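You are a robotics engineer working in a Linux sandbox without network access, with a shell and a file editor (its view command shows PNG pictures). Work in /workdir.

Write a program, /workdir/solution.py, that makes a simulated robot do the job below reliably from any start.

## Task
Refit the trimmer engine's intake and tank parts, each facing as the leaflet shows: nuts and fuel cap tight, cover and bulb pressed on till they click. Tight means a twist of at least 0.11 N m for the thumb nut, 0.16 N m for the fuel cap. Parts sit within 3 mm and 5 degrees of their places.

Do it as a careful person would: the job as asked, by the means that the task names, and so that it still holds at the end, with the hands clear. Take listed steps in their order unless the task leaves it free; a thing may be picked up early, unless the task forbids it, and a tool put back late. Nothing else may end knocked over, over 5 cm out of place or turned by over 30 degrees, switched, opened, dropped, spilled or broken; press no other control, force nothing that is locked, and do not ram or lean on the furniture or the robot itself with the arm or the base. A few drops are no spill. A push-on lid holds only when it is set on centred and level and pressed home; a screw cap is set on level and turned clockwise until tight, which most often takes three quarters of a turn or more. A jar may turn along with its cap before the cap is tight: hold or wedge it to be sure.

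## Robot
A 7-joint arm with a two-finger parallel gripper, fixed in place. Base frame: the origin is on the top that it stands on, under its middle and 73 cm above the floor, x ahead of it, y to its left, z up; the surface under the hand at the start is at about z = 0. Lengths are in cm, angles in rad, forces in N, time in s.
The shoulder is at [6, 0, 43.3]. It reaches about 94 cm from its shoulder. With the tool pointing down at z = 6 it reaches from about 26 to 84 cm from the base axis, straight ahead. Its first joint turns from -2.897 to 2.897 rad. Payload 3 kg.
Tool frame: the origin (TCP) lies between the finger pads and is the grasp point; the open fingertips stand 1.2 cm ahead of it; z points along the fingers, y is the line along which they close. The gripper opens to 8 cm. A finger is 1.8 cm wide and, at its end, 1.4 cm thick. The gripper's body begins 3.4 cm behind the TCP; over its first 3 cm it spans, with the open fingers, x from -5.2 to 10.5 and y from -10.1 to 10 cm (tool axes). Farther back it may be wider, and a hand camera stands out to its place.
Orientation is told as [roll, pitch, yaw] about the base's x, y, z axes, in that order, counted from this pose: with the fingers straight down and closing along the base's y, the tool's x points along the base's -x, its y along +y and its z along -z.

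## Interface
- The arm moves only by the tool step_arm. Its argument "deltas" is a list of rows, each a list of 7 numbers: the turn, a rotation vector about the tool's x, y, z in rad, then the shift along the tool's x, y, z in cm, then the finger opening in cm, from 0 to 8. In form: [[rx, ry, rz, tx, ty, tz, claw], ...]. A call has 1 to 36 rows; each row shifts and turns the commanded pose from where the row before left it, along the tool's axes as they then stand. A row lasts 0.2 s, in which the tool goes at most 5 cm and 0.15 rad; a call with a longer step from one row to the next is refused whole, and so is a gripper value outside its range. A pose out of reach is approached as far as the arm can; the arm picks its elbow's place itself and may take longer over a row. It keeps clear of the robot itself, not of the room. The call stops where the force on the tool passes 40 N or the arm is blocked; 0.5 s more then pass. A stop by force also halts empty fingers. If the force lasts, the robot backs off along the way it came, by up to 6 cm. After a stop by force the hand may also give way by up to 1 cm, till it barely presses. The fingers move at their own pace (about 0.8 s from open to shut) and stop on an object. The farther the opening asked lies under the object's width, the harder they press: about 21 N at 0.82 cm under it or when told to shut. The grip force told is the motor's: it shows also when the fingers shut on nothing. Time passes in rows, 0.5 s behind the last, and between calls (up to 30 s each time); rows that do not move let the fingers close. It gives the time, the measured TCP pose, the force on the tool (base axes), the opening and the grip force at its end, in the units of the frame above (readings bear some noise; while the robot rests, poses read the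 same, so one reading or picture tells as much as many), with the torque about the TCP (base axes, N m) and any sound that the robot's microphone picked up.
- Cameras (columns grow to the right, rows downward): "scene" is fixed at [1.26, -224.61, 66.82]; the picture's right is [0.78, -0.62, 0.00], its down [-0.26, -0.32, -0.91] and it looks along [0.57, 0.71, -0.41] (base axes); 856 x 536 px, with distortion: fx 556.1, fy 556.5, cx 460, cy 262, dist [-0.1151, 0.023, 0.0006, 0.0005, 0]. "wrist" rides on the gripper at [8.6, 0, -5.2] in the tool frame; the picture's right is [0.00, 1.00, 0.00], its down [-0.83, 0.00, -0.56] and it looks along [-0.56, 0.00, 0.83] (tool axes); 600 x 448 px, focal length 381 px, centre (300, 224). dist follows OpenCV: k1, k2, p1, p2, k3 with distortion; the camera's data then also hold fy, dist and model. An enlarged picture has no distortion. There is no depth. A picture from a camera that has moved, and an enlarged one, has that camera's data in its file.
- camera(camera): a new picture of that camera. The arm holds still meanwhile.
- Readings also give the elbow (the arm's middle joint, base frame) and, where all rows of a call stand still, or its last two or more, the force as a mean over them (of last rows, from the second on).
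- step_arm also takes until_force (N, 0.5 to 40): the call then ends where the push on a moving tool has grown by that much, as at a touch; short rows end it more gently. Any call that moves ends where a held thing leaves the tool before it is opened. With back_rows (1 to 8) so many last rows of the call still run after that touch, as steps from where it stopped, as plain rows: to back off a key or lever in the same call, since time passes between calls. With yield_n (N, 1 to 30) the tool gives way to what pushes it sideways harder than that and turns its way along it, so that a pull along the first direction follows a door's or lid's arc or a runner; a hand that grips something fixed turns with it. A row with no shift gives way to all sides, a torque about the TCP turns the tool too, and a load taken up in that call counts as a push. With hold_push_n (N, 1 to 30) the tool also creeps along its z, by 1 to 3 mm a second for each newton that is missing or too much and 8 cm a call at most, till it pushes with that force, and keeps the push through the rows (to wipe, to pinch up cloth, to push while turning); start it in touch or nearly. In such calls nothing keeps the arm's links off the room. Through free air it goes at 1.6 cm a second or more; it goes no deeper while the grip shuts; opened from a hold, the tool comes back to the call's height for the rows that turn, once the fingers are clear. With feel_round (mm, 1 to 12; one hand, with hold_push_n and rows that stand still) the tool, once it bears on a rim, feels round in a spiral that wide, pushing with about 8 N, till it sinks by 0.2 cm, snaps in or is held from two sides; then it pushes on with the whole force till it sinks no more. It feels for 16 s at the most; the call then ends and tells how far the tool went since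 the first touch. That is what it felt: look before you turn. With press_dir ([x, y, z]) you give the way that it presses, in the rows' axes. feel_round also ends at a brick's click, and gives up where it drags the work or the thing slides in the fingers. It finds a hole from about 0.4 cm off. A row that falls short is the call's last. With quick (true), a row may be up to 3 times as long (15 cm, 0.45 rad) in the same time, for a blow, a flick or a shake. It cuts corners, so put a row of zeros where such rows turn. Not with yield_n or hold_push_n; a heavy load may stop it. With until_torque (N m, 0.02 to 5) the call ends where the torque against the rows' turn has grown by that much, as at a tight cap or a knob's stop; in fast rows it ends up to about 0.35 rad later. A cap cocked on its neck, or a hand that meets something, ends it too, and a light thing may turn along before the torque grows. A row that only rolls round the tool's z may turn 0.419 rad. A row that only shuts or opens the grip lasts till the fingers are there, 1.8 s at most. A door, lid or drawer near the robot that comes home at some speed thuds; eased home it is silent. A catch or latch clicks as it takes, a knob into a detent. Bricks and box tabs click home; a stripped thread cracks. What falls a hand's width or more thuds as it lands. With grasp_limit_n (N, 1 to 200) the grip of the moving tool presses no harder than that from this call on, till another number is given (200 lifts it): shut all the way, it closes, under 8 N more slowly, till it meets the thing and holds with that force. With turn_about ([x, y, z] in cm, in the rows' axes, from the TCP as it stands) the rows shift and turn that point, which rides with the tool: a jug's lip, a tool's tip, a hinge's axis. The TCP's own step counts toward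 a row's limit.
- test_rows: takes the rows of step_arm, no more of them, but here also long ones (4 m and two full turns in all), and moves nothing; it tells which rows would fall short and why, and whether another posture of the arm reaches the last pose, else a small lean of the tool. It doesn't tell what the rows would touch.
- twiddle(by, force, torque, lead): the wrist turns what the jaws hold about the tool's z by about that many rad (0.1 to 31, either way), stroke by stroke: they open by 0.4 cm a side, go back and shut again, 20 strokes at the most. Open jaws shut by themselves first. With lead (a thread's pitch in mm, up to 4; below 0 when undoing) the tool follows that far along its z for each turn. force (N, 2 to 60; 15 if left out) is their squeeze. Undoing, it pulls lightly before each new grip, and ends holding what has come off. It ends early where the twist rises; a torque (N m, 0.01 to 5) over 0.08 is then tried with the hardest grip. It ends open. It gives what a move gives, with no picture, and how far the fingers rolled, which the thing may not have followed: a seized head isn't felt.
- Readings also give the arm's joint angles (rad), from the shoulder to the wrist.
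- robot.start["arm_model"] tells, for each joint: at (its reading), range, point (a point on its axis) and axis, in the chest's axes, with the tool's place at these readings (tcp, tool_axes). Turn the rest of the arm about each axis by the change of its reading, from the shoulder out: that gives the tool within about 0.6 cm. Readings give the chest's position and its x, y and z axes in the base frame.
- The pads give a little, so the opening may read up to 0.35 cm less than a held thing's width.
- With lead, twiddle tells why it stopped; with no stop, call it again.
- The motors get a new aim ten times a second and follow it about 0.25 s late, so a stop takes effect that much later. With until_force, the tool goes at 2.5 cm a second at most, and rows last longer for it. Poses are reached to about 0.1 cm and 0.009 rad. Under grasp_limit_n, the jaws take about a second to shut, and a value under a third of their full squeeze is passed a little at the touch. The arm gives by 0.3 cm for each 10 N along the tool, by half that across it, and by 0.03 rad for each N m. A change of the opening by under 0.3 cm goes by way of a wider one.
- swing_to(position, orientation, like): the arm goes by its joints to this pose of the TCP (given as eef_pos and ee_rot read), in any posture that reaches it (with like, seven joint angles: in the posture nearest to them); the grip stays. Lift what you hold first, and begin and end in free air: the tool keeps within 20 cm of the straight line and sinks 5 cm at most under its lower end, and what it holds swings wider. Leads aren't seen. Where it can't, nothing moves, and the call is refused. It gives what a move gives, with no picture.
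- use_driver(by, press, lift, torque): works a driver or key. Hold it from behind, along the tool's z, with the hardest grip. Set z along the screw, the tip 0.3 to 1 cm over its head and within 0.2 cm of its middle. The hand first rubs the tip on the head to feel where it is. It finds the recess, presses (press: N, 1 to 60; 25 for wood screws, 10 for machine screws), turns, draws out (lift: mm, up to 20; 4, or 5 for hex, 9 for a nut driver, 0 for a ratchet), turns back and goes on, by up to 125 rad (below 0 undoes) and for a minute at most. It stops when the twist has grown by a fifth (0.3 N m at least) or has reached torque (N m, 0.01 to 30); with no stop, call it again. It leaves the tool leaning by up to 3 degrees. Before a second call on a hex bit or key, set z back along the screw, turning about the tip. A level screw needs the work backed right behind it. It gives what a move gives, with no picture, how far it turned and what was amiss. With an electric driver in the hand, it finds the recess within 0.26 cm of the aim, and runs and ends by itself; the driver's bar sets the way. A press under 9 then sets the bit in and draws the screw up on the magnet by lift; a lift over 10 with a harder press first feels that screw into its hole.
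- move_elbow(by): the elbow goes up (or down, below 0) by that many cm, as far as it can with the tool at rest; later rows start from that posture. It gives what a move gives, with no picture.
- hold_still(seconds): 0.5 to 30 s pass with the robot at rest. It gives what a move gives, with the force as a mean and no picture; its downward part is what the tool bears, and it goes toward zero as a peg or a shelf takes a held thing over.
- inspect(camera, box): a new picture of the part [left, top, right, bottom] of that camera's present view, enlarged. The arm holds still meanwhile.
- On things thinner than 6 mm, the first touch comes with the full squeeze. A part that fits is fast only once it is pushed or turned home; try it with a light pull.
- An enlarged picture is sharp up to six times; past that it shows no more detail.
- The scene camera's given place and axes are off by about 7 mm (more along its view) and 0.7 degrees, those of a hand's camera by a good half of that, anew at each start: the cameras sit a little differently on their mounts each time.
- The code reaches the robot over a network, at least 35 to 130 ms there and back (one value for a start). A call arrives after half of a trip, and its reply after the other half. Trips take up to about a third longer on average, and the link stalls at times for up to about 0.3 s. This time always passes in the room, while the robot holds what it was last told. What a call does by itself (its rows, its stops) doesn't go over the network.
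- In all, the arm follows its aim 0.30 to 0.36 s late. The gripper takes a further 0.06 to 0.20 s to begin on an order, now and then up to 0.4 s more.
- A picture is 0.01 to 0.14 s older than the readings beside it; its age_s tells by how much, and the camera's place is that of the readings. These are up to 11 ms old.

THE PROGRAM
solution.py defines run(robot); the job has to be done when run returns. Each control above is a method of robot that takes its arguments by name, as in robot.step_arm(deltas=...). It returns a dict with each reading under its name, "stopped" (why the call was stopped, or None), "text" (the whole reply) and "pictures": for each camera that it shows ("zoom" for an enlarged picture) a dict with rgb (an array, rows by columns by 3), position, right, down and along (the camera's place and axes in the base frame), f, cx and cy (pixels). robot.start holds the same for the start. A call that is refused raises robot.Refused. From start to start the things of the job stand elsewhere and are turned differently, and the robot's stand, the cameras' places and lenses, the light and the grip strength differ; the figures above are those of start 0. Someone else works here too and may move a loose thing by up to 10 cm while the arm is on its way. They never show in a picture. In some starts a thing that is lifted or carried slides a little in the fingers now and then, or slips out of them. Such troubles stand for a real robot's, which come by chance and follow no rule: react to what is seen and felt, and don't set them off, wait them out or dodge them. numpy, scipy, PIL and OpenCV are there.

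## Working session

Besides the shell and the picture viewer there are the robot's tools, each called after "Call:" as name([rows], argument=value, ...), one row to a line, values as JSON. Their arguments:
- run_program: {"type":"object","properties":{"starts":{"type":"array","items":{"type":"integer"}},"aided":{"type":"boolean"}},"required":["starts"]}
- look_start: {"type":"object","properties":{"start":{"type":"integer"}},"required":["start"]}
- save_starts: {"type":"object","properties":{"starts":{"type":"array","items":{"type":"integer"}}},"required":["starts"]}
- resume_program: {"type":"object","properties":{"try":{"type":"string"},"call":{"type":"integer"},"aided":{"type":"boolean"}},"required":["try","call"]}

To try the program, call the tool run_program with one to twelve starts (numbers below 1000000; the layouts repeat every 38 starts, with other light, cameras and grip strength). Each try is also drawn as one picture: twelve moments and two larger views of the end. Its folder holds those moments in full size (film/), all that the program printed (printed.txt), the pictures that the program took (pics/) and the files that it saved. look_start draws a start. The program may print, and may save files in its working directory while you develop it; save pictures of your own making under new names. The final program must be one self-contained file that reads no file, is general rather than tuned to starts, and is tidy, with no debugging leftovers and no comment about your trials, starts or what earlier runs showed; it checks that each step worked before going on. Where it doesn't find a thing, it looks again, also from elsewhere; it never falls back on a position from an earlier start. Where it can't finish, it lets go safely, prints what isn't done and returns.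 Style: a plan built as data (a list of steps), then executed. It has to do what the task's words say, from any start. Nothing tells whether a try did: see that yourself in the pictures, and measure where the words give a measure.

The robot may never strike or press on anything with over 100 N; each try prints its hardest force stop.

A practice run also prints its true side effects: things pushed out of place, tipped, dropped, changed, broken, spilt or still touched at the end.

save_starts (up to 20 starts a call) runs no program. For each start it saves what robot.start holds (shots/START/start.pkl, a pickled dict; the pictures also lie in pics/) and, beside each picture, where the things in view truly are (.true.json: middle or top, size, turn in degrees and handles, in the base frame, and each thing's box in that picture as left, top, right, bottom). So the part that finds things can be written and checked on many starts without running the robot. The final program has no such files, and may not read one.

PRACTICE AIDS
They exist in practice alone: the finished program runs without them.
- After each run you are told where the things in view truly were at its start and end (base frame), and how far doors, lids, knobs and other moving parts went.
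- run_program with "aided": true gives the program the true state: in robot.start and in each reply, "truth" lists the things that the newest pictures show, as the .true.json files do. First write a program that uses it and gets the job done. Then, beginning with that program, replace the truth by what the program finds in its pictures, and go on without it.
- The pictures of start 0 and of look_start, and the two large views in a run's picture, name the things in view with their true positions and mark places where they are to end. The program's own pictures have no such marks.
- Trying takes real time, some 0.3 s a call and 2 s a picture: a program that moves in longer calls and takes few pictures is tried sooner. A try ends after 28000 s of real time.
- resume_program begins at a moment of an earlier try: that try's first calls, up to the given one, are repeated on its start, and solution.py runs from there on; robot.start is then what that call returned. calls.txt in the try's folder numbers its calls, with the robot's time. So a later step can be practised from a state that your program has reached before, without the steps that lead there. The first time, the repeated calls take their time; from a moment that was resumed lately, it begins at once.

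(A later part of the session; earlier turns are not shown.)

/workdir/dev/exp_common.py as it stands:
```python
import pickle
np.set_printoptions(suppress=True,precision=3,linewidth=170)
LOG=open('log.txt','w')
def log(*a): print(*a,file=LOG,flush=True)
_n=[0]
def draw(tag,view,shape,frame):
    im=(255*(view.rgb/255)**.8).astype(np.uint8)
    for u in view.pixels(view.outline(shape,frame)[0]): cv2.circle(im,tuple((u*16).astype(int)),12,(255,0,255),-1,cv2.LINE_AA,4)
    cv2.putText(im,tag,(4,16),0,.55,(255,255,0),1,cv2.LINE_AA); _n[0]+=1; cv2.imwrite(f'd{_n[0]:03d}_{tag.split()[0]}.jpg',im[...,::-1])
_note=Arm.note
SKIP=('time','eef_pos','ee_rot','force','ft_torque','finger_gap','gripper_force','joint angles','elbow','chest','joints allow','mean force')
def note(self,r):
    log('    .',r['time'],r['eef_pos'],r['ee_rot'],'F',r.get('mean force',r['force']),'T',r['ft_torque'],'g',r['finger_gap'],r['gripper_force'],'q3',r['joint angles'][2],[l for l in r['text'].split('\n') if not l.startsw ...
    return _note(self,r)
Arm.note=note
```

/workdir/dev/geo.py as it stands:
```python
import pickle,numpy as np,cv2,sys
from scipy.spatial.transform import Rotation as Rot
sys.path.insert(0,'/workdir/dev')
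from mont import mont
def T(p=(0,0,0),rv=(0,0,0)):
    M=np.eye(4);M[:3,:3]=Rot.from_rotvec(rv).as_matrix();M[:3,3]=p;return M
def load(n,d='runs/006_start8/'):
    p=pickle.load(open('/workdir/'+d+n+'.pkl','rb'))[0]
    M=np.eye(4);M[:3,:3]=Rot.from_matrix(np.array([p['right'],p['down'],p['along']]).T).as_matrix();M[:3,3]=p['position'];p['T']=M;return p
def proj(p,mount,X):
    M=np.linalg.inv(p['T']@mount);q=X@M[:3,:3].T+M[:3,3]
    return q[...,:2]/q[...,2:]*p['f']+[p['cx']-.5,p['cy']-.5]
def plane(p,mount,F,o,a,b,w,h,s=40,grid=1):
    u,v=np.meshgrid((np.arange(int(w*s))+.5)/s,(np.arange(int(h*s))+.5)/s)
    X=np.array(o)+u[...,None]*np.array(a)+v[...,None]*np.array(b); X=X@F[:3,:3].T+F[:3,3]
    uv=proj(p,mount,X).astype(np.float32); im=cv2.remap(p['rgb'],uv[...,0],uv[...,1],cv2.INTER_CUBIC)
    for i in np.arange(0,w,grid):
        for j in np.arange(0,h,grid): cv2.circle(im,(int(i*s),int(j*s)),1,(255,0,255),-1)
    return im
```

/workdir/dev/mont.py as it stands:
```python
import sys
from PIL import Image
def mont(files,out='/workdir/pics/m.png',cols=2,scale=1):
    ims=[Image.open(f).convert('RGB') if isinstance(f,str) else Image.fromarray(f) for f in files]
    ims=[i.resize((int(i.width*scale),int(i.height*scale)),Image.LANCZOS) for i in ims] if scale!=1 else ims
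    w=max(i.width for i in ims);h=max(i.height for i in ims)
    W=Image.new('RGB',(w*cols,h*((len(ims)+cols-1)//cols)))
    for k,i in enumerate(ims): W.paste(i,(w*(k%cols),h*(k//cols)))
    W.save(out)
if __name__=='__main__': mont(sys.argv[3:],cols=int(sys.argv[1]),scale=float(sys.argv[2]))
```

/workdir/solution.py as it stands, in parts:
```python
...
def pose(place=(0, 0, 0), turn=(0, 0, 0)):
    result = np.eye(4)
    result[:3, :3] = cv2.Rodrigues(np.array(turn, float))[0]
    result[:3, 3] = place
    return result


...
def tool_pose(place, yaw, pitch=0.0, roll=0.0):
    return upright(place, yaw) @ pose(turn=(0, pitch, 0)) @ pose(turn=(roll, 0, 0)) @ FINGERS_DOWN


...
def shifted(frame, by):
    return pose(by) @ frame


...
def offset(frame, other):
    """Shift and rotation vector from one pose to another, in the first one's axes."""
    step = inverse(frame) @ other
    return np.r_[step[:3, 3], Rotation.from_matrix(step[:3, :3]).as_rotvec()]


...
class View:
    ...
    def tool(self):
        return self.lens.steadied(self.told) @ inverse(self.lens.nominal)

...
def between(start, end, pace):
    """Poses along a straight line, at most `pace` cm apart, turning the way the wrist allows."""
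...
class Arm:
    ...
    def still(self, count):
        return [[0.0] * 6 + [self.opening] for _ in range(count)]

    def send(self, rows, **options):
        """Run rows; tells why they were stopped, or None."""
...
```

Call:
run_program(starts=[8], aided=true)

```text
start 8: the program ran to its end; ended at 284 s after 155 calls; force stops 0; side effects: none; picture: runs/008_start8/film.png
truly, at the start (base frame, cm): intake gasket middle [38.0, -15.0, 3.1], turned 45.0 degrees; spacer block middle [37.5, 0.0, 2.0], turned 45.0 degrees; carburettor middle [29.2, -7.9, 2.6], turned 45.0 degrees; choke plate middle [44.2, -8.8, 3.8], turned 45.0 degrees; air box middle [25.5, 4.2, 1.9], turned 45.0 degrees; air filter middle [68.9, 30.8, 2.2], turned 45.0 degrees; fuel strainer middle [83.4, 30.4, 2.5], turned 45.0 degrees; thumb nut middle [73.2, 20.2, 2.1], turned 45.0 degrees; thumb nut middle [77.4, 24.4, 2.1], turned 45.0 degrees; filter cover middle [61.5, 38.9, 2.6], turned 45.0 degrees; fuel cap middle [77.8, 38.2, 2.7], turned 45.0 degrees; primer bulb middle [71.1, 44.9, 2.6], turned 45.0 degrees; trimmer engine middle [50.4, 16.8, 9.5], turned 45.0 degrees; brown work board middle [50.9, 15.6, 1.5], turned 45.0 degrees; leaflet middle [32.0, 40.4, 13.3], turned 39.0 degrees
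truly, at the end (base frame, cm): intake gasket middle [38.0, -15.0, 3.1], turned 45.0 degrees; spacer block middle [37.5, 0.0, 2.0], turned 45.0 degrees; carburettor middle [29.2, -7.9, 2.6], turned 45.0 degrees; choke plate middle [44.2, -8.8, 3.8], turned 45.0 degrees; air box middle [25.5, 4.2, 1.9], turned 45.0 degrees; air filter middle [68.9, 30.8, 2.2], turned 45.0 degrees; fuel strainer middle [83.4, 30.4, 2.5], turned 45.0 degrees; thumb nut middle [73.2, 20.2, 2.1], turned 45.0 degrees; filter cover middle [61.5, 38.9, 2.6], turned 45.0 degrees; fuel cap middle [77.8, 38.2, 2.7], turned 45.0 degrees; primer bulb middle [71.1, 44.9, 2.6], turned 45.0 degrees; trimmer engine middle [50.4, 16.8, 9.5], turned 45.0 degrees; brown work board middle [50.9, 15.6, 1.5], turned 45.0 degrees; leaflet middle [32.0, 40.4, 13.3], turned 39.0 degrees
```

```bash
cd /workdir; cd $(ls -d runs/* | tail -1); cat log.txt | tr -s ' '
```

```text
arrive [ 8 -4 4| -2 1 1]
hold [ 8 -5 5| -2 2 3]
hold [ 8 -5 5| -2 2 3]
A [ 6 -13 -2| -2 2 3] [ 5 -13 -4| -2 2 3] [ 6 -13 -5| -2 2 3] [ 7 -14 -4| -2 2 3] [ -3 -9 2| -2 2 3] [ -4 -10 3| -2 2 3] [ -7 -19 1| -2 2 3] [ -8 -18 11| -2 2 3] [ -7 -18 0| -2 2 3] [ -8 -17 0| -2 2 3] [ -5 -11 0| -2 2 3] [ -5 -8 1| -2 2 3]
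B (0, 0, 0.6) 0.1 [ -4 -9 5| -2 2 3] [ 7 4 0| -2 2 3] [ -5 10 -3| -2 2 3] [ 1 -7 -6| -2 2 3]
B (0, 0, 0.6) 0.4 [ 2 -4 -15| -2 2 3] [ 2 3 -13| -2 2 3] [ -8 8 -9| -2 2 3] [ 0 -7 -7| -2 2 3]
B (0.4, 0.4, 0.6) 0.1 [ 5 10 -6| -2 2 3] [ 4 0 -15| -2 2 3] [ 12 9 -12| -2 2 3] [ 13 14 -23| -2 2 3]
B (0.4, 0.4, 0.6) 0.4 [ 9 0 -35| -2 2 3] [ -4 -2 -23| -2 2 3] [ 2 -2 -26| -2 2 3] [ 6 1 -22| -2 2 3]
B (-0.4, 0.4, 0.6) 0.1 [ 1 9 -30| -2 2 3] [ -8 8 -17| -2 2 3] [ -1 10 -34| -2 2 3] [ -1 11 -29| -2 2 3]
B (-0.4, 0.4, 0.6) 0.4 [ -3 5 -38| -2 2 3] [ -3 9 -37| -2 2 3] [ -2 11 -42| -2 2 3] [ -9 4 -41| -2 2 3]
B (0.4, -0.4, 0.6) 0.1 [ -3 2 -45| -2 2 3] [ 9 7 -36| -2 2 3] [ 5 1 -41| -2 2 3] [ -1 -5 -42| -2 2 3]
B (0.4, -0.4, 0.6) 0.4 [ 5 -5 -51| -2 2 3] [ -5 -1 -48| -2 2 3] [ 4 -1 -41| -2 2 3] [ -4 -2 -50| -2 2 3]
C 0.25 12 [ 9 -3 -49| -2 2 3] [ -9 3 -44| -2 2 3] [ -5 2 -52| -2 2 3] [ -1 3 -42| -2 2 3] [ -9 6 -48| -2 2 3] then down [ -1 2 -49| -2 2 3] [ -8 14 -51| -2 2 3]
C 0.15 12 [ -5 8 -48| -2 2 3] [ 2 2 -36| -2 2 3] [ 11 1 -42| -2 2 3] [ 15 -2 -50| -2 2 3] [ -1 8 -51| -2 2 3] then down [ 8 3 -48| -2 2 3] [ 7 3 -46| -2 2 3]
C 0.3 24 [ 12 6 -43| -2 2 3] [ 9 10 -38| -2 2 3] [ 6 -7 -46| -2 2 3] [ 4 -3 -46| -2 2 3] [ 14 0 -54| -2 2 3] then down [ 9 -11 -58| -2 2 3] [ 19 -12 -50| -2 2 3]
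Dy [ 18 -15 -50| -2 2 3] [ 18 -18 -50| -2 2 3] [ 9 -19 -53| -2 2 3] [ 12 -10 -52| -2 2 3] [ 12 -14 -52| -2 2 3] [ 12 -17 -52| -2 2 3] [ 12 -20 -52| -2 2 3] [ 17 -15 -43| -2 2 3] [ 21 -9 -41| -2 2 3] [ 21 -7 -41| -2 2 3] [ 21 -3 -41| -2 2 3] [ 21 0 -41| -2 2 3] [ 16 -8 -43| -2 2 3] [ 10 0 -44| -2 2 3] [ 9 3 -44| -2 2 3] [ 5 -7 -36| -2 2 3] [ 15 -8 -46| -2 2 3] [ 14 -5 -47| -2 2 3] [ 15 -1 -46| -2 2 3] [ 15 2 -46| -2 2 3]
Dx [ 11 2 -46| -2 2 3] [ 9 2 -46| -2 2 3] [ 14 -1 -46| -2 2 3] [ 11 -1 -46| -2 2 3] [ 17 -8 -46| -2 2 3] [ 14 -8 -46| -2 2 3] [ 22 -9 -44| -2 2 3] [ 10 -7 -45| -2 2 3] [ 14 -8 -48| -2 2 3] [ 17 -8 -48| -2 2 3] [ 12 -6 -57| -2 2 3] [ 12 -9 -51| -2 2 3] [ 16 -9 -50| -2 2 3] [ 19 -9 -51| -2 2 3] [ 18 -17 -42| -2 2 3] [ 10 -14 -40| -2 2 3] [ 13 -15 -40| -2 2 3] [ 24 -3 -51| -2 2 3] [ 16 2 -51| -2 2 3] [ 4 -7 -52| -2 2 3]
```

```bash
cd /workdir/dev; cat > t1.py <<'E'
from geo import *
np.set_printoptions(suppress=True,precision=2,linewidth=170)
P=[load(f's{i}') for i in range(8)]
g=[cv2.cvtColor(p['rgb'],cv2.COLOR_RGB2GRAY) for p in P]
pts=cv2.goodFeaturesToTrack(g[0],30,0.05,8)
p=P[0];r=np.c_[(pts[:,0]-[p['cx']-.5,p['cy']-.5])/p['f'],np.ones(len(pts))]@p['T'][:3,:3].T; X=p['position']+r*(3.3-p['position'][2])/r[:,2:]
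for i in range(8):
    q,_,_=cv2.calcOpticalFlowPyrLK(g[0],g[i],pts,None); o=pickle.load(open(f'/workdir/runs/006_start8/s{i}.pkl','rb'))[1]
    print(i,np.median((q-pts)[:,0],0),np.median(proj(P[i],np.eye(4),X)-pts[:,0],0),o['eef_pos'],o['ee_rot'],o['joint angles'])
E
python3 t1.py; cd ..; for f in runs/007_start8/pics/*zoom.json; do python3 -c "
import json,sys;d=json.load(open('$f'));print('$f'[-13:],d['position'],d['right'],d['along'])"; done | tail -5
```

```text
0 [0. 0.] [-0. -0.] [60.39, 23.82, 20.96] [0.007, -0.18, 1.073] [2.269, -1.456, -1.703, 2.04, -1.534, 1.222, 0.086]
1 [ 0.06 -0.  ] [0.22 0.22] [60.39, 23.82, 20.96] [0.007, -0.18, 1.073] [2.269, -1.456, -1.703, 2.04, -1.534, 1.222, 0.086]
2 [ 3.08 -0.  ] [2.96 0.  ] [60.39, 23.83, 20.96] [0.009, -0.18, 1.073] [2.269, -1.456, -1.703, 2.04, -1.534, 1.222, 0.086]
3 [2.04 0.49] [ 2.08 -0.09] [60.49, 23.78, 20.95] [0.007, -0.18, 1.082] [2.271, -1.457, -1.703, 2.037, -1.532, 1.222, 0.073]
4 [-0.35  0.92] [0.1  0.64] [60.5, 23.77, 21.04] [0.007, -0.18, 1.082] [2.271, -1.456, -1.702, 2.039, -1.531, 1.223, 0.073]
5 [ 1.82 -0.67] [ 2.79 -1.32] [60.5, 23.83, 21.03] [0.009, -0.18, 1.082] [2.272, -1.456, -1.702, 2.037, -1.531, 1.223, 0.073]
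6 [ 1.76 -0.75] [ 2.75 -1.35] [60.5, 23.84, 21.03] [0.009, -0.18, 1.082] [2.272, -1.456, -1.702, 2.037, -1.531, 1.223, 0.073]
7 [ 1.82 -0.65] [ 2.82 -1.32] [60.5, 23.84, 21.03] [0.009, -0.18, 1.082] [2.272, -1.456, -1.702, 2.037, -1.531, 1.223, 0.073]
043_zoom.json [31.89, -21.33, 13.8] [-0.7064, 0.7078, -0.0025] [0.4006, 0.3969, -0.8259]
050_zoom.json [32.11, -20.96, 12.7] [-0.7068, 0.7074, -0.0055] [0.3971, 0.3903, -0.8306]
053_zoom.json [39.85, 14.01, 25.24] [-0.7069, 0.7073, -0.0058] [0.3971, 0.3901, -0.8307]
059_zoom.json [40.08, 14.23, 23.99] [-0.7067, 0.7074, -0.0122] [0.3915, 0.3767, -0.8396]
061_zoom.json [40.21, 14.2, 23.64] [-0.7068, 0.7073, -0.0123] [0.3919, 0.3771, -0.8392]
```

```bash
cd /workdir; cat > dev/exp2.py <<'E'
Arm.note=_note
def run(robot):
    arm=Arm(robot); cmd=[arm.tool.copy()]
    def go(*ts,pace=3.5,rest=2,**k):
        rows=[];here=cmd[0]
        for t in ts:
            for there in between(here,t,pace):
                s=offset(here,there); s=np.r_[s[:3].round(2),s[3:].round(3)]; here=here@pose(s[:3],s[3:]); rows.append([*map(float,s[3:]),*map(float,s[:3]),8])
        arm.send(rows+arm.still(rest),**k); cmd[0]=here
        return err()
    def err(): return np.rint(np.r_[(arm.place-cmd[0][:3,3])*100,offset(cmd[0],arm.tool)[3:]*1000]).astype(int)
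    T=tool_pose((46.15,20.3,24),np.pi/4); S=lambda *d:shifted(T,d)
    log('arrive',go(S(0,0,2)))
    for k in range(4): log('far',go(tool_pose((38,-15,20+k),.5*k,.1*k)),go(T))
    for name,k in (('plain',{}),('until',dict(until_force=5)),('quick',dict(quick=True)),('yield',dict(yield_n=8))):
        for pace in (.03,.1,.4):
            out=[];J=[]
            for i in range(4):
                for z in (.4,0): out.append(go(S(0,0,z),pace=pace,**k)); J.append(arm.reply['joint angles'])
            out=np.array(out); log(name,pace,out.mean(0).round(1),out.std(0).round(1),np.array(J)[1::2].std(0)*1000)
            if pace==.1: log(out[:,:3].tolist())
    for i in range(12):
        e=go(S(0,0,-.03*i),rest=0); log(e,arm.reply['eef_pos'],arm.reply['joint angles'])
E
cat src/[a-f]_*.py dev/exp_common.py dev/exp2.py > solution.py
```

```text
(no output)
```

Call:
run_program(starts=[8], aided=true)

```text
start 8: the program ran to its end; ended at 279 s after 117 calls; force stops 0; side effects: none; picture: runs/009_start8/film.png
truly, at the start (base frame, cm): intake gasket middle [38.0, -15.0, 3.1], turned 45.0 degrees; spacer block middle [37.5, 0.0, 2.0], turned 45.0 degrees; carburettor middle [29.2, -7.9, 2.6], turned 45.0 degrees; choke plate middle [44.2, -8.8, 3.8], turned 45.0 degrees; air box middle [25.5, 4.2, 1.9], turned 45.0 degrees; air filter middle [68.9, 30.8, 2.2], turned 45.0 degrees; fuel strainer middle [83.4, 30.4, 2.5], turned 45.0 degrees; thumb nut middle [73.2, 20.2, 2.1], turned 45.0 degrees; thumb nut middle [77.4, 24.4, 2.1], turned 45.0 degrees; filter cover middle [61.5, 38.9, 2.6], turned 45.0 degrees; fuel cap middle [77.8, 38.2, 2.7], turned 45.0 degrees; primer bulb middle [71.1, 44.9, 2.6], turned 45.0 degrees; trimmer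 engine middle [50.4, 16.8, 9.5], turned 45.0 degrees; brown work board middle [50.9, 15.6, 1.5], turned 45.0 degrees; leaflet middle [32.0, 40.4, 13.3], turned 39.0 degrees
truly, at the end (base frame, cm): intake gasket middle [38.0, -15.0, 3.1], turned 45.0 degrees; spacer block middle [37.5, 0.0, 2.0], turned 45.0 degrees; carburettor middle [29.2, -7.9, 2.6], turned 45.0 degrees; choke plate middle [44.2, -8.8, 3.8], turned 45.0 degrees; air box middle [25.5, 4.2, 1.9], turned 45.0 degrees; air filter middle [68.9, 30.8, 2.2], turned 45.0 degrees; fuel strainer middle [83.4, 30.4, 2.5], turned 45.0 degrees; thumb nut middle [73.2, 20.2, 2.1], turned 45.0 degrees; thumb nut middle [77.4, 24.4, 2.1], turned 45.0 degrees; filter cover middle [61.5, 38.9, 2.6], turned 45.0 degrees; fuel cap middle [77.8, 38.2, 2.7], turned 45.0 degrees; primer bulb middle [71.1, 44.9, 2.6], turned 45.0 degrees; trimmer engine middle [50.4, 16.8, 9.5], turned 45.0 degrees; brown work board middle [50.9, 15.6, 1.5], turned 45.0 degrees; leaflet middle [32.0, 40.4, 13.3], turned 39.0 degrees
```

```bash
cd /workdir; cd $(ls -d runs/* | tail -1); cat log.txt | tr -s ' '
```

```text
arrive [ 10 -10 4 -2 1 1]
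far [-7 9 2 0 2 -2] [-4 20 -3 2 2 3]
far [ 7 4 19 2 1 1] [-23 14 5 -3 0 1]
far [ 26 -28 12 1 -1 -3] [ 2 -7 26 2 3 0]
far [14 14 -1 2 2 -1] [12 22 13 0 3 0]
plain 0.03 [ 4.1 -0.5 4. 0. 3. 0. ] [3.9 4.2 5.8 0. 0. 0. ] [0.866 1.414 0.866 0.866 0. 1.414 0.866]
plain 0.1 [-0.4 -1.2 -1. 0. 3. 0. ] [4.2 2.9 4.1 0. 0. 0. ] [0. 2. 0. 1.09 1. 0.866 0.866]
[[1, 2, -7], [-1, -2, 0], [-6, -3, -2], [-8, -1, -1], [4, -6, 1], [1, -4, 6], [4, 2, -7], [2, 2, 2]]
plain 0.4 [-1.6 -5. 5.6 0. 3. 0. ] [3.1 6.1 7.2 0. 0. 0. ] [0.433 2.55 0.866 0. 1.09 2.179 1.785]
until 0.03 [ 2.4 -0.9 -2.2 0. 3. 0. ] [5.3 4.3 5.2 0. 0. 0. ] [0.433 0.866 1.09 1.92 0. 1.92 1.5 ]
until 0.1 [ 2.8 -1. 0.5 0. 3. 0. ] [4.1 3.4 4.7 0. 0. 0. ] [0.866 0. 0.433 1. 0. 0.866 1. ]
[[0, 5, 10], [5, -5, 0], [10, 3, -5], [5, -2, -1], [-1, -1, 0], [-3, 0, -6], [0, -3, 3], [6, -5, 3]]
until 0.4 [-1.2 6.2 0.6 0. 3. 0. ] [6.2 6.1 2.3 0. 0. 0. ] [1. 2.586 0.866 2.872 1.414 1. 1.225]
quick 0.03 [ 1.1 -0.2 -0.1 0. 3. 0. ] [4.2 3.8 5. 0. 0. 0. ] [0.866 2.179 0.866 0.866 0. 1.92 0.433]
quick 0.1 [5.4 1.6 0.8 0. 3. 0. ] [6.2 3.4 5.5 0. 0. 0. ] [0. 2.278 0.866 2.165 0.866 1.658 0.433]
[[7, -6, -4], [11, 6, -4], [11, 5, 10], [8, 0, 9], [8, 2, -2], [8, 2, 1], [-3, 2, -5], [-7, 2, 1]]
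quick 0.4 [ 0.6 -2.9 -0.9 0. 3. 0. ] [1.7 2.6 3.3 0. 0. 0. ] [0.866 0.866 1. 0. 0. 1. 0. ]
yield 0.03 [-2.9 0. 0. 0. 3. 0. ] [3.1 1.7 3.7 0. 0. 0. ] [0. 0.866 0. 0.433 0. 1. 0.5 ]
yield 0.1 [-0.6 -0.5 0.5 0. 3. 0. ] [2.7 3. 2.8 0. 0. 0. ] [0. 0.866 1. 0.433 0. 0.866 0.433]
[[2, -4, 5], [0, -4, -1], [5, 6, -2], [-1, -1, 1], [-3, 0, -1], [-2, -1, -4], [-2, 1, 3], [-4, -1, 3]]
yield 0.4 [-4.4 0.2 0.8 0. 3. 0. ] [2.3 0.8 2.1 0. 0. 0. ] [0.5 0.866 0. 0.5 0. 0.866 0.433]
[-4 0 2 0 3 0] [46.11, 20.3, 24.02] [0.283, 0.068, 0.182, 2.566, -0.026, 0.511, -0.297]
[-4 1 5 0 3 0] [46.11, 20.31, 24.02] [0.283, 0.068, 0.182, 2.566, -0.026, 0.511, -0.297]
[-12 4 7 0 3 0] [46.03, 20.34, 24.01] [0.284, 0.066, 0.183, 2.569, -0.026, 0.511, -0.297]
[-12 4 -3 0 3 0] [46.03, 20.34, 23.88] [0.284, 0.07, 0.183, 2.569, -0.028, 0.508, -0.295]
[-10 13 1 0 3 0] [46.05, 20.43, 23.89] [0.284, 0.072, 0.183, 2.566, -0.028, 0.51, -0.293]
[-9 13 4 0 3 0] [46.06, 20.43, 23.89] [0.284, 0.072, 0.183, 2.566, -0.028, 0.51, -0.293]
[ 1 11 -2 0 3 0] [46.16, 20.41, 23.8] [0.284, 0.075, 0.182, 2.564, -0.03, 0.506, -0.293]
[ 0 11 0 0 3 0] [46.15, 20.41, 23.79] [0.284, 0.075, 0.182, 2.564, -0.03, 0.506, -0.293]
[ 0 8 -5 0 3 0] [46.15, 20.38, 23.71] [0.284, 0.079, 0.182, 2.564, -0.03, 0.504, -0.293]
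[0 9 1 0 3 0] [46.15, 20.39, 23.74] [0.284, 0.077, 0.182, 2.564, -0.03, 0.504, -0.293]
[10 6 0 0 3 0] [46.25, 20.36, 23.7] [0.283, 0.079, 0.182, 2.562, -0.031, 0.506, -0.295]
[10 6 3 0 3 0] [46.25, 20.36, 23.7] [0.283, 0.079, 0.182, 2.562, -0.031, 0.506, -0.295]
```

```bash
cd /workdir && ls && ls src dev runs && wc -l src/*.py dev/*.py && cat src/a_head.py src/b_shapes.py src/c_parts.py
```

```text
dev
pics
runs
shots
solution.py
src
start0
tab.py
dev:
ba0.py
base0.py
bias8.pkl
cal1.py
cal2.py
col.py
d_view_old.py
dims.py
dims2.py
dims3.py
dims4.py
exp1.py
exp2.py
exp_common.py
geo.py
mont.py
t1.py
x8.npy
x8b.npy
x8c.npy

runs:
002_start1
004_start2
005_start2
006_start8
007_start8
008_start8
009_start8

src:
a_head.py
b_shapes.py
c_parts.py
d_view.py
f_arm.py
   64 src/a_head.py
  109 src/b_shapes.py
   98 src/c_parts.py
  211 src/d_view.py
  142 src/f_arm.py
   35 dev/ba0.py
   33 dev/base0.py
   41 dev/cal1.py
   35 dev/cal2.py
   14 dev/col.py
   97 dev/d_view_old.py
   62 dev/dims.py
   23 dev/dims2.py
   17 dev/dims3.py
   14 dev/dims4.py
   45 dev/exp1.py
   23 dev/exp2.py
   15 dev/exp_common.py
   19 dev/geo.py
   10 dev/mont.py
    9 dev/t1.py
 1116 total
"""Refit the trimmer engine's intake and tank parts in the leaflet's order.

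Lengths are in cm, angles in rad, forces in N.  A pose is a 4 x 4 matrix.
"""
from dataclasses import dataclass
from functools import cached_property
from itertools import product

import cv2
import numpy as np
from scipy.spatial.transform import Rotation


# ---------------------------------------------------------------- poses

UP = np.array([0.0, 0.0, 1.0])
FINGERS_DOWN = np.diag([-1.0, 1.0, -1.0, 1.0])


def pose(place=(0, 0, 0), turn=(0, 0, 0)):
    result = np.eye(4)
    result[:3, :3] = cv2.Rodrigues(np.array(turn, float))[0]
    result[:3, 3] = place
    return result


def upright(place, yaw=0.0):
    return pose(place, (0, 0, yaw))


def tool_pose(place, yaw, pitch=0.0, roll=0.0):
    return upright(place, yaw) @ pose(turn=(0, pitch, 0)) @ pose(turn=(roll, 0, 0)) @ FINGERS_DOWN


def inverse(frame):
    return np.linalg.inv(frame)


def shifted(frame, by):
    return pose(by) @ frame


def apply(frame, points):
    return np.asarray(points, float) @ frame[:3, :3].T + frame[:3, 3]


def offset(frame, other):
    """Shift and rotation vector from one pose to another, in the first one's axes."""
    step = inverse(frame) @ other
    return np.r_[step[:3, 3], Rotation.from_matrix(step[:3, :3]).as_rotvec()]


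def yaw_of(frame):
    return float(np.arctan2(-frame[0, 1], frame[1, 1]))


def tilt_of(frame):
    return float(np.arccos(np.clip(frame[2, 2], -1, 1)))


def wrap(angle, period=2 * np.pi):
    return (angle + period / 2) % period - period / 2


# ---------------------------------------------------------------- shapes

def line(start, end, spacing=0.2, margin=0.12):
    """Points along an edge, short of its ends; each row holds place and direction."""
    start, end = np.array(start, float), np.array(end, float)
    length = np.linalg.norm(end - start)
    if length < 3 * margin:
        return np.zeros((0, 6))
    way = (end - start) / length
    steps = np.linspace(margin, length - margin, int(length / spacing + 0.25) + 1)
    return np.c_[start + steps[:, None] * way, np.tile(way, (len(steps), 1))]


def slab(origins, rays, low, high):
    """Where rays enter and leave the space between two parallel planes."""
    rays = np.where(np.abs(rays) < 1e-9, 1e-9, rays)
    first, second = (low - origins) / rays, (high - origins) / rays
    return np.minimum(first, second), np.maximum(first, second)


@dataclass
class Block:
    """A box.  Without height it is a flat outline that hides nothing."""
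    length: float
    width: float
    top: float
    bottom: float = None
    x: float = 0.0
    y: float = 0.0

    def edges(self, eye):
        corners = [(self.x + a * self.length / 2, self.y + b * self.width / 2)
                   for a, b in ((1, 1), (-1, 1), (-1, -1), (1, -1))]
        rows = []
        for here, there in zip(corners, corners[1:] + corners[:1]):
            rows.append(line((*here, self.top), (*there, self.top)))
            if self.bottom is not None:
                rows.append(line((*here, self.bottom), (*there, self.bottom)))
                rows.append(line((*here, self.bottom), (*here, self.top)))
        return np.vstack(rows)

    def hides(self, points, eye, grow):
        half = np.array([self.length, self.width, self.top - self.bottom]) / 2 + grow
        middle = np.array([self.x, self.y, (self.top + self.bottom) / 2])
        enter, leave = slab(points - middle, eye - points, -half, half)
        return np.maximum(enter.max(1), 0) < np.minimum(leave.min(1), 1)


@dataclass
class Round:
    """An upright cylinder.  Without height it is a flat circle that hides nothing."""
    radius: float
    top: float
    bottom: float = None
    x: float = 0.0
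    y: float = 0.0

    def edges(self, eye):
        angles = np.linspace(0, 2 * np.pi, 20 if self.radius < 0.45 else 40, endpoint=False)
        cos, sin = np.cos(angles), np.sin(angles)
        levels = [self.top] if self.bottom is None else [self.top, self.bottom]
        rows = [np.c_[self.x + self.radius * cos, self.y + self.radius * sin, z + 0 * cos, -sin, cos, 0 * cos]
                for z in levels]
        away = np.hypot(eye[0] - self.x, eye[1] - self.y)
        if self.bottom is not None and away > self.radius + 0.2 * abs(eye[2] - self.top):
            for side in (1, -1):
                angle = np.arctan2(eye[1] - self.y, eye[0] - self.x) + side * np.arccos(self.radius / away)
                foot = (self.x + self.radius * np.cos(angle), self.y + self.radius * np.sin(angle))
                rows.append(line((*foot, self.bottom), (*foot, self.top), 0.15))
        return np.vstack(rows)

    def hides(self, points, eye, grow):
        rays, starts = eye - points, points[:, :2] - (self.x, self.y)
        square = (rays[:, :2] ** 2).sum(1) + 1e-12
        nearest = -(starts * rays[:, :2]).sum(1) / square
        spread = nearest ** 2 - ((starts ** 2).sum(1) - (self.radius + grow) ** 2) / square
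        spread = np.sqrt(np.maximum(spread, 0))
        enter, leave = slab(points[:, 2], rays[:, 2], self.bottom - grow, self.top + grow)
        return np.maximum(np.maximum(enter, nearest - spread), 0) < np.minimum(leave, nearest + spread)


class Dome(Round):
    """A cylinder that ends in a half ball; only its outline is drawn."""

    def edges(self, eye):
        middle = np.array([self.x, self.y, self.top - self.radius])
        sight = (eye - middle) / np.linalg.norm(eye - middle)
        side = np.cross(UP + (1e-6, 0, 0), sight)
        side /= np.linalg.norm(side)
        angles = np.linspace(0, np.pi, 24)[:, None]
        outward = np.cos(angles) * side + np.sin(angles) * np.cross(sight, side)
        return np.vstack([np.c_[middle + self.radius * outward, np.cross(sight, outward)],
                          Round(self.radius, self.bottom, None, self.x, self.y).edges(eye)])

    def hides(self, points, eye, grow):
        middle = np.array([self.x, self.y, self.top - self.radius])
        rays = (eye - points) / np.linalg.norm(eye - points, axis=1, keepdims=True)
        ball = np.linalg.norm(np.cross(middle - points, rays), axis=1) < self.radius - 0.03
        return ball | Round(self.radius, middle[2], self.bottom, self.x, self.y).hides(points, eye, grow)


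def hidden(shape, points, eye, grow=-0.01):
    result = np.zeros(len(points), bool)
    for piece in shape:
        if piece.bottom is not None:
            result |= piece.hides(points, eye, grow)
    return result


# ---------------------------------------------------------------- the kit

@dataclass(eq=False)
class Part:
    """A part in its own frame: origin in the middle of its underside, x along its stud holes."""
    name: str
    shape: list
    marks: list             # (colour, points that show it)
    height: float
    radius: float           # of a circle round all of it
    period: float           # the turn after which it looks the same again; 0 if it is round
    width: float = 0.0      # between the pads
    tips: float = 0.0       # height of the fingertips over its underside
    across: float = 0.0     # yaw of the hand against it
    rests: tuple = (0.0,)   # heights over the work board at which it may lie


def bores(level):
    return [Round(0.32, level, x=2.0), Round(0.32, level, x=-2.0), Round(0.65, level)]


def dots(xs, ys, level):
    return np.array([(x, y, level) for x in xs for y in ys], float)


def ring(radius, level, x=0.0, y=0.0, count=10):
    angles = np.linspace(0, 2 * np.pi, count, endpoint=False)
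    return np.c_[x + radius * np.cos(angles), y + radius * np.sin(angles), np.full(count, level)]


def border(x, y, level):
    return np.vstack([dots((-x, -x / 3, x / 3, x), (-y, y), level), dots((-x, x), (-y / 2, y / 2), level)])


HALF, WHOLE = np.pi, 2 * np.pi
RIBS = 1.8

GASKET = Part("intake gasket", [Block(5.6, 3.2, 0.15, 0), *bores(0.15)],
              [("green", border(2.4, 1.2, 0.15))],
              0.15, 3.3, HALF, width=3.2, tips=-0.55, rests=(RIBS, 0.0))
SPACER = Part("spacer block", [Block(5.58, 3.18, 1.6, 0), *bores(1.6)],
              [("maroon", border(2.4, 1.2, 1.6))],
              1.6, 3.3, HALF, width=3.2, tips=0.35)
CARBURETTOR = Part("carburettor", [Block(5.38, 3.18, 2.8, 0), Block(3.37, 3.88, 2.57, 0.23), *bores(2.8)],
                   [("steel", border(2.3, 1.2, 2.8)), ("brass", dots((-0.85, 0.85), (-2.5, -2.8), 1.4))],
                   2.8, 3.3, WHOLE, width=5.4, tips=1.0, across=np.pi / 2)
CHOKE = Part("choke plate",
             [Block(5.6, 3.38, 0.48, 0), Block(2.2, 0.97, 0.45, 0.05, x=3.9), Block(0.65, 1.35, 1.45, 0.05, x=5.27),
              *bores(0.48)],
             [("steel", border(2.4, 1.3, 0.48)), ("orange", dots((3.5, 4.3, 5.1), (0,), 0.48))],
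             0.48, 5.7, WHOLE, width=3.4, tips=-0.35, rests=(RIBS, 0.0))
AIR_BOX = Part("air box", [Block(8.77, 5.37, 0.8, 0), Block(8.2, 4.78, 1.38), Block(7.82, 4.42, 1.38), *bores(0.8)],
               [("black", border(3.9, 2.2, 0.8)), ("black", dots((-3, -1, 1, 3), (-1, 1), 0.8))],
               1.4, 5.2, HALF, width=5.4, tips=0.12)
NUT = Part("thumb nut", [Round(0.75, 1.8, 0), Round(0.28, 1.8)],
           [("brass", ring(0.5, 1.8))],
           1.8, 0.8, 0.0, width=1.5, tips=0.85)
FILTER = Part("air filter", [Block(7.48, 4.08, 2.0, 0), Round(0.98, 2.0, x=2.0), Round(0.98, 2.0, x=-2.0)],
              [("yellow", border(3.3, 1.6, 2.0))],
              2.0, 4.3, HALF, width=4.1, tips=0.85)
COVER = Part("filter cover",
             [Block(8.74, 5.34, 2.6, 0), Block(8.3, 4.9, 2.82),
              *[Block(0.285, 3.0, 2.84, x=0.675 * slot) for slot in range(-4, 5)]],
             [("red", border(3.8, 2.1, 2.8))],
             2.8, 5.2, HALF, width=5.4, tips=0.9)
STRAINER = Part("fuel strainer", [Round(1.52, 2.5, 1.7), Round(1.1, 1.7, 0), Round(1.0, 2.5)],
                [("white", ring(1.26, 2.5))],
                2.5, 1.6, 0.0, width=3.05, tips=1.5)
BULB = Part("primer bulb", [Round(1.19, 1.15, 0), Dome(0.98, 2.7, 1.15)],
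            [("blue", ring(0.6, 2.0))],
            2.7, 1.2, 0.0, width=2.35, tips=0.15)
CAP = Part("fuel cap", [Round(2.13, 2.67, 0)],
           [("black", ring(1.7, 2.7)), ("black", ring(0.8, 2.7))],
           2.9, 2.2, 0.0, width=4.25, tips=0.9)

# The engine's frame: origin in the intake port, x towards the drive shaft, y away from the tank.
STUD_TIP = 6.8
NECK = (-2.8, -14.3)
PRIMER = (3.6, -14.3)
BOARD = -9.8

INTAKE = [Block(5.58, 3.18, 0), Round(0.66, 0), Round(0.228, 6.7, 0, x=2.0), Round(0.228, 6.7, 0, x=-2.0)]
TANK = [Round(1.6, 0.22, None, *NECK), Round(1.24, 0.22, None, *NECK),
        Round(1.19, -0.98, -1.56, *PRIMER), Round(0.57, -0.18, -0.98, *PRIMER)]
ENGINE = Part("trimmer engine", INTAKE + TANK,
              [("black", ring(0.7, -1.0, *PRIMER)), ("cream", ring(1.75, -1.5, *PRIMER)),
               ("cream", dots((-4.6, -1.0, 1.0), (-16.4, -12.2), -1.5)),
               ("red", dots((-3.6, -6.8), (-7.8, -6.8, -5.8), -0.5)), ("steel", dots((-1.2, 1.2), (-1.1, 1.1), 0))],
              0.0, 18.0, WHOLE)


def fingers(gap):
    """What the fingers hide, in the tool's frame."""
    return [piece for side in (1, -1)
            for piece in (Block(2.1, 1.7, 1.35, -1.1, y=side * (gap / 2 + 0.75)),
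                          Block(2.4, 2.2, -0.9, -3.4, y=side * (gap / 2 + 1.6)))]
```

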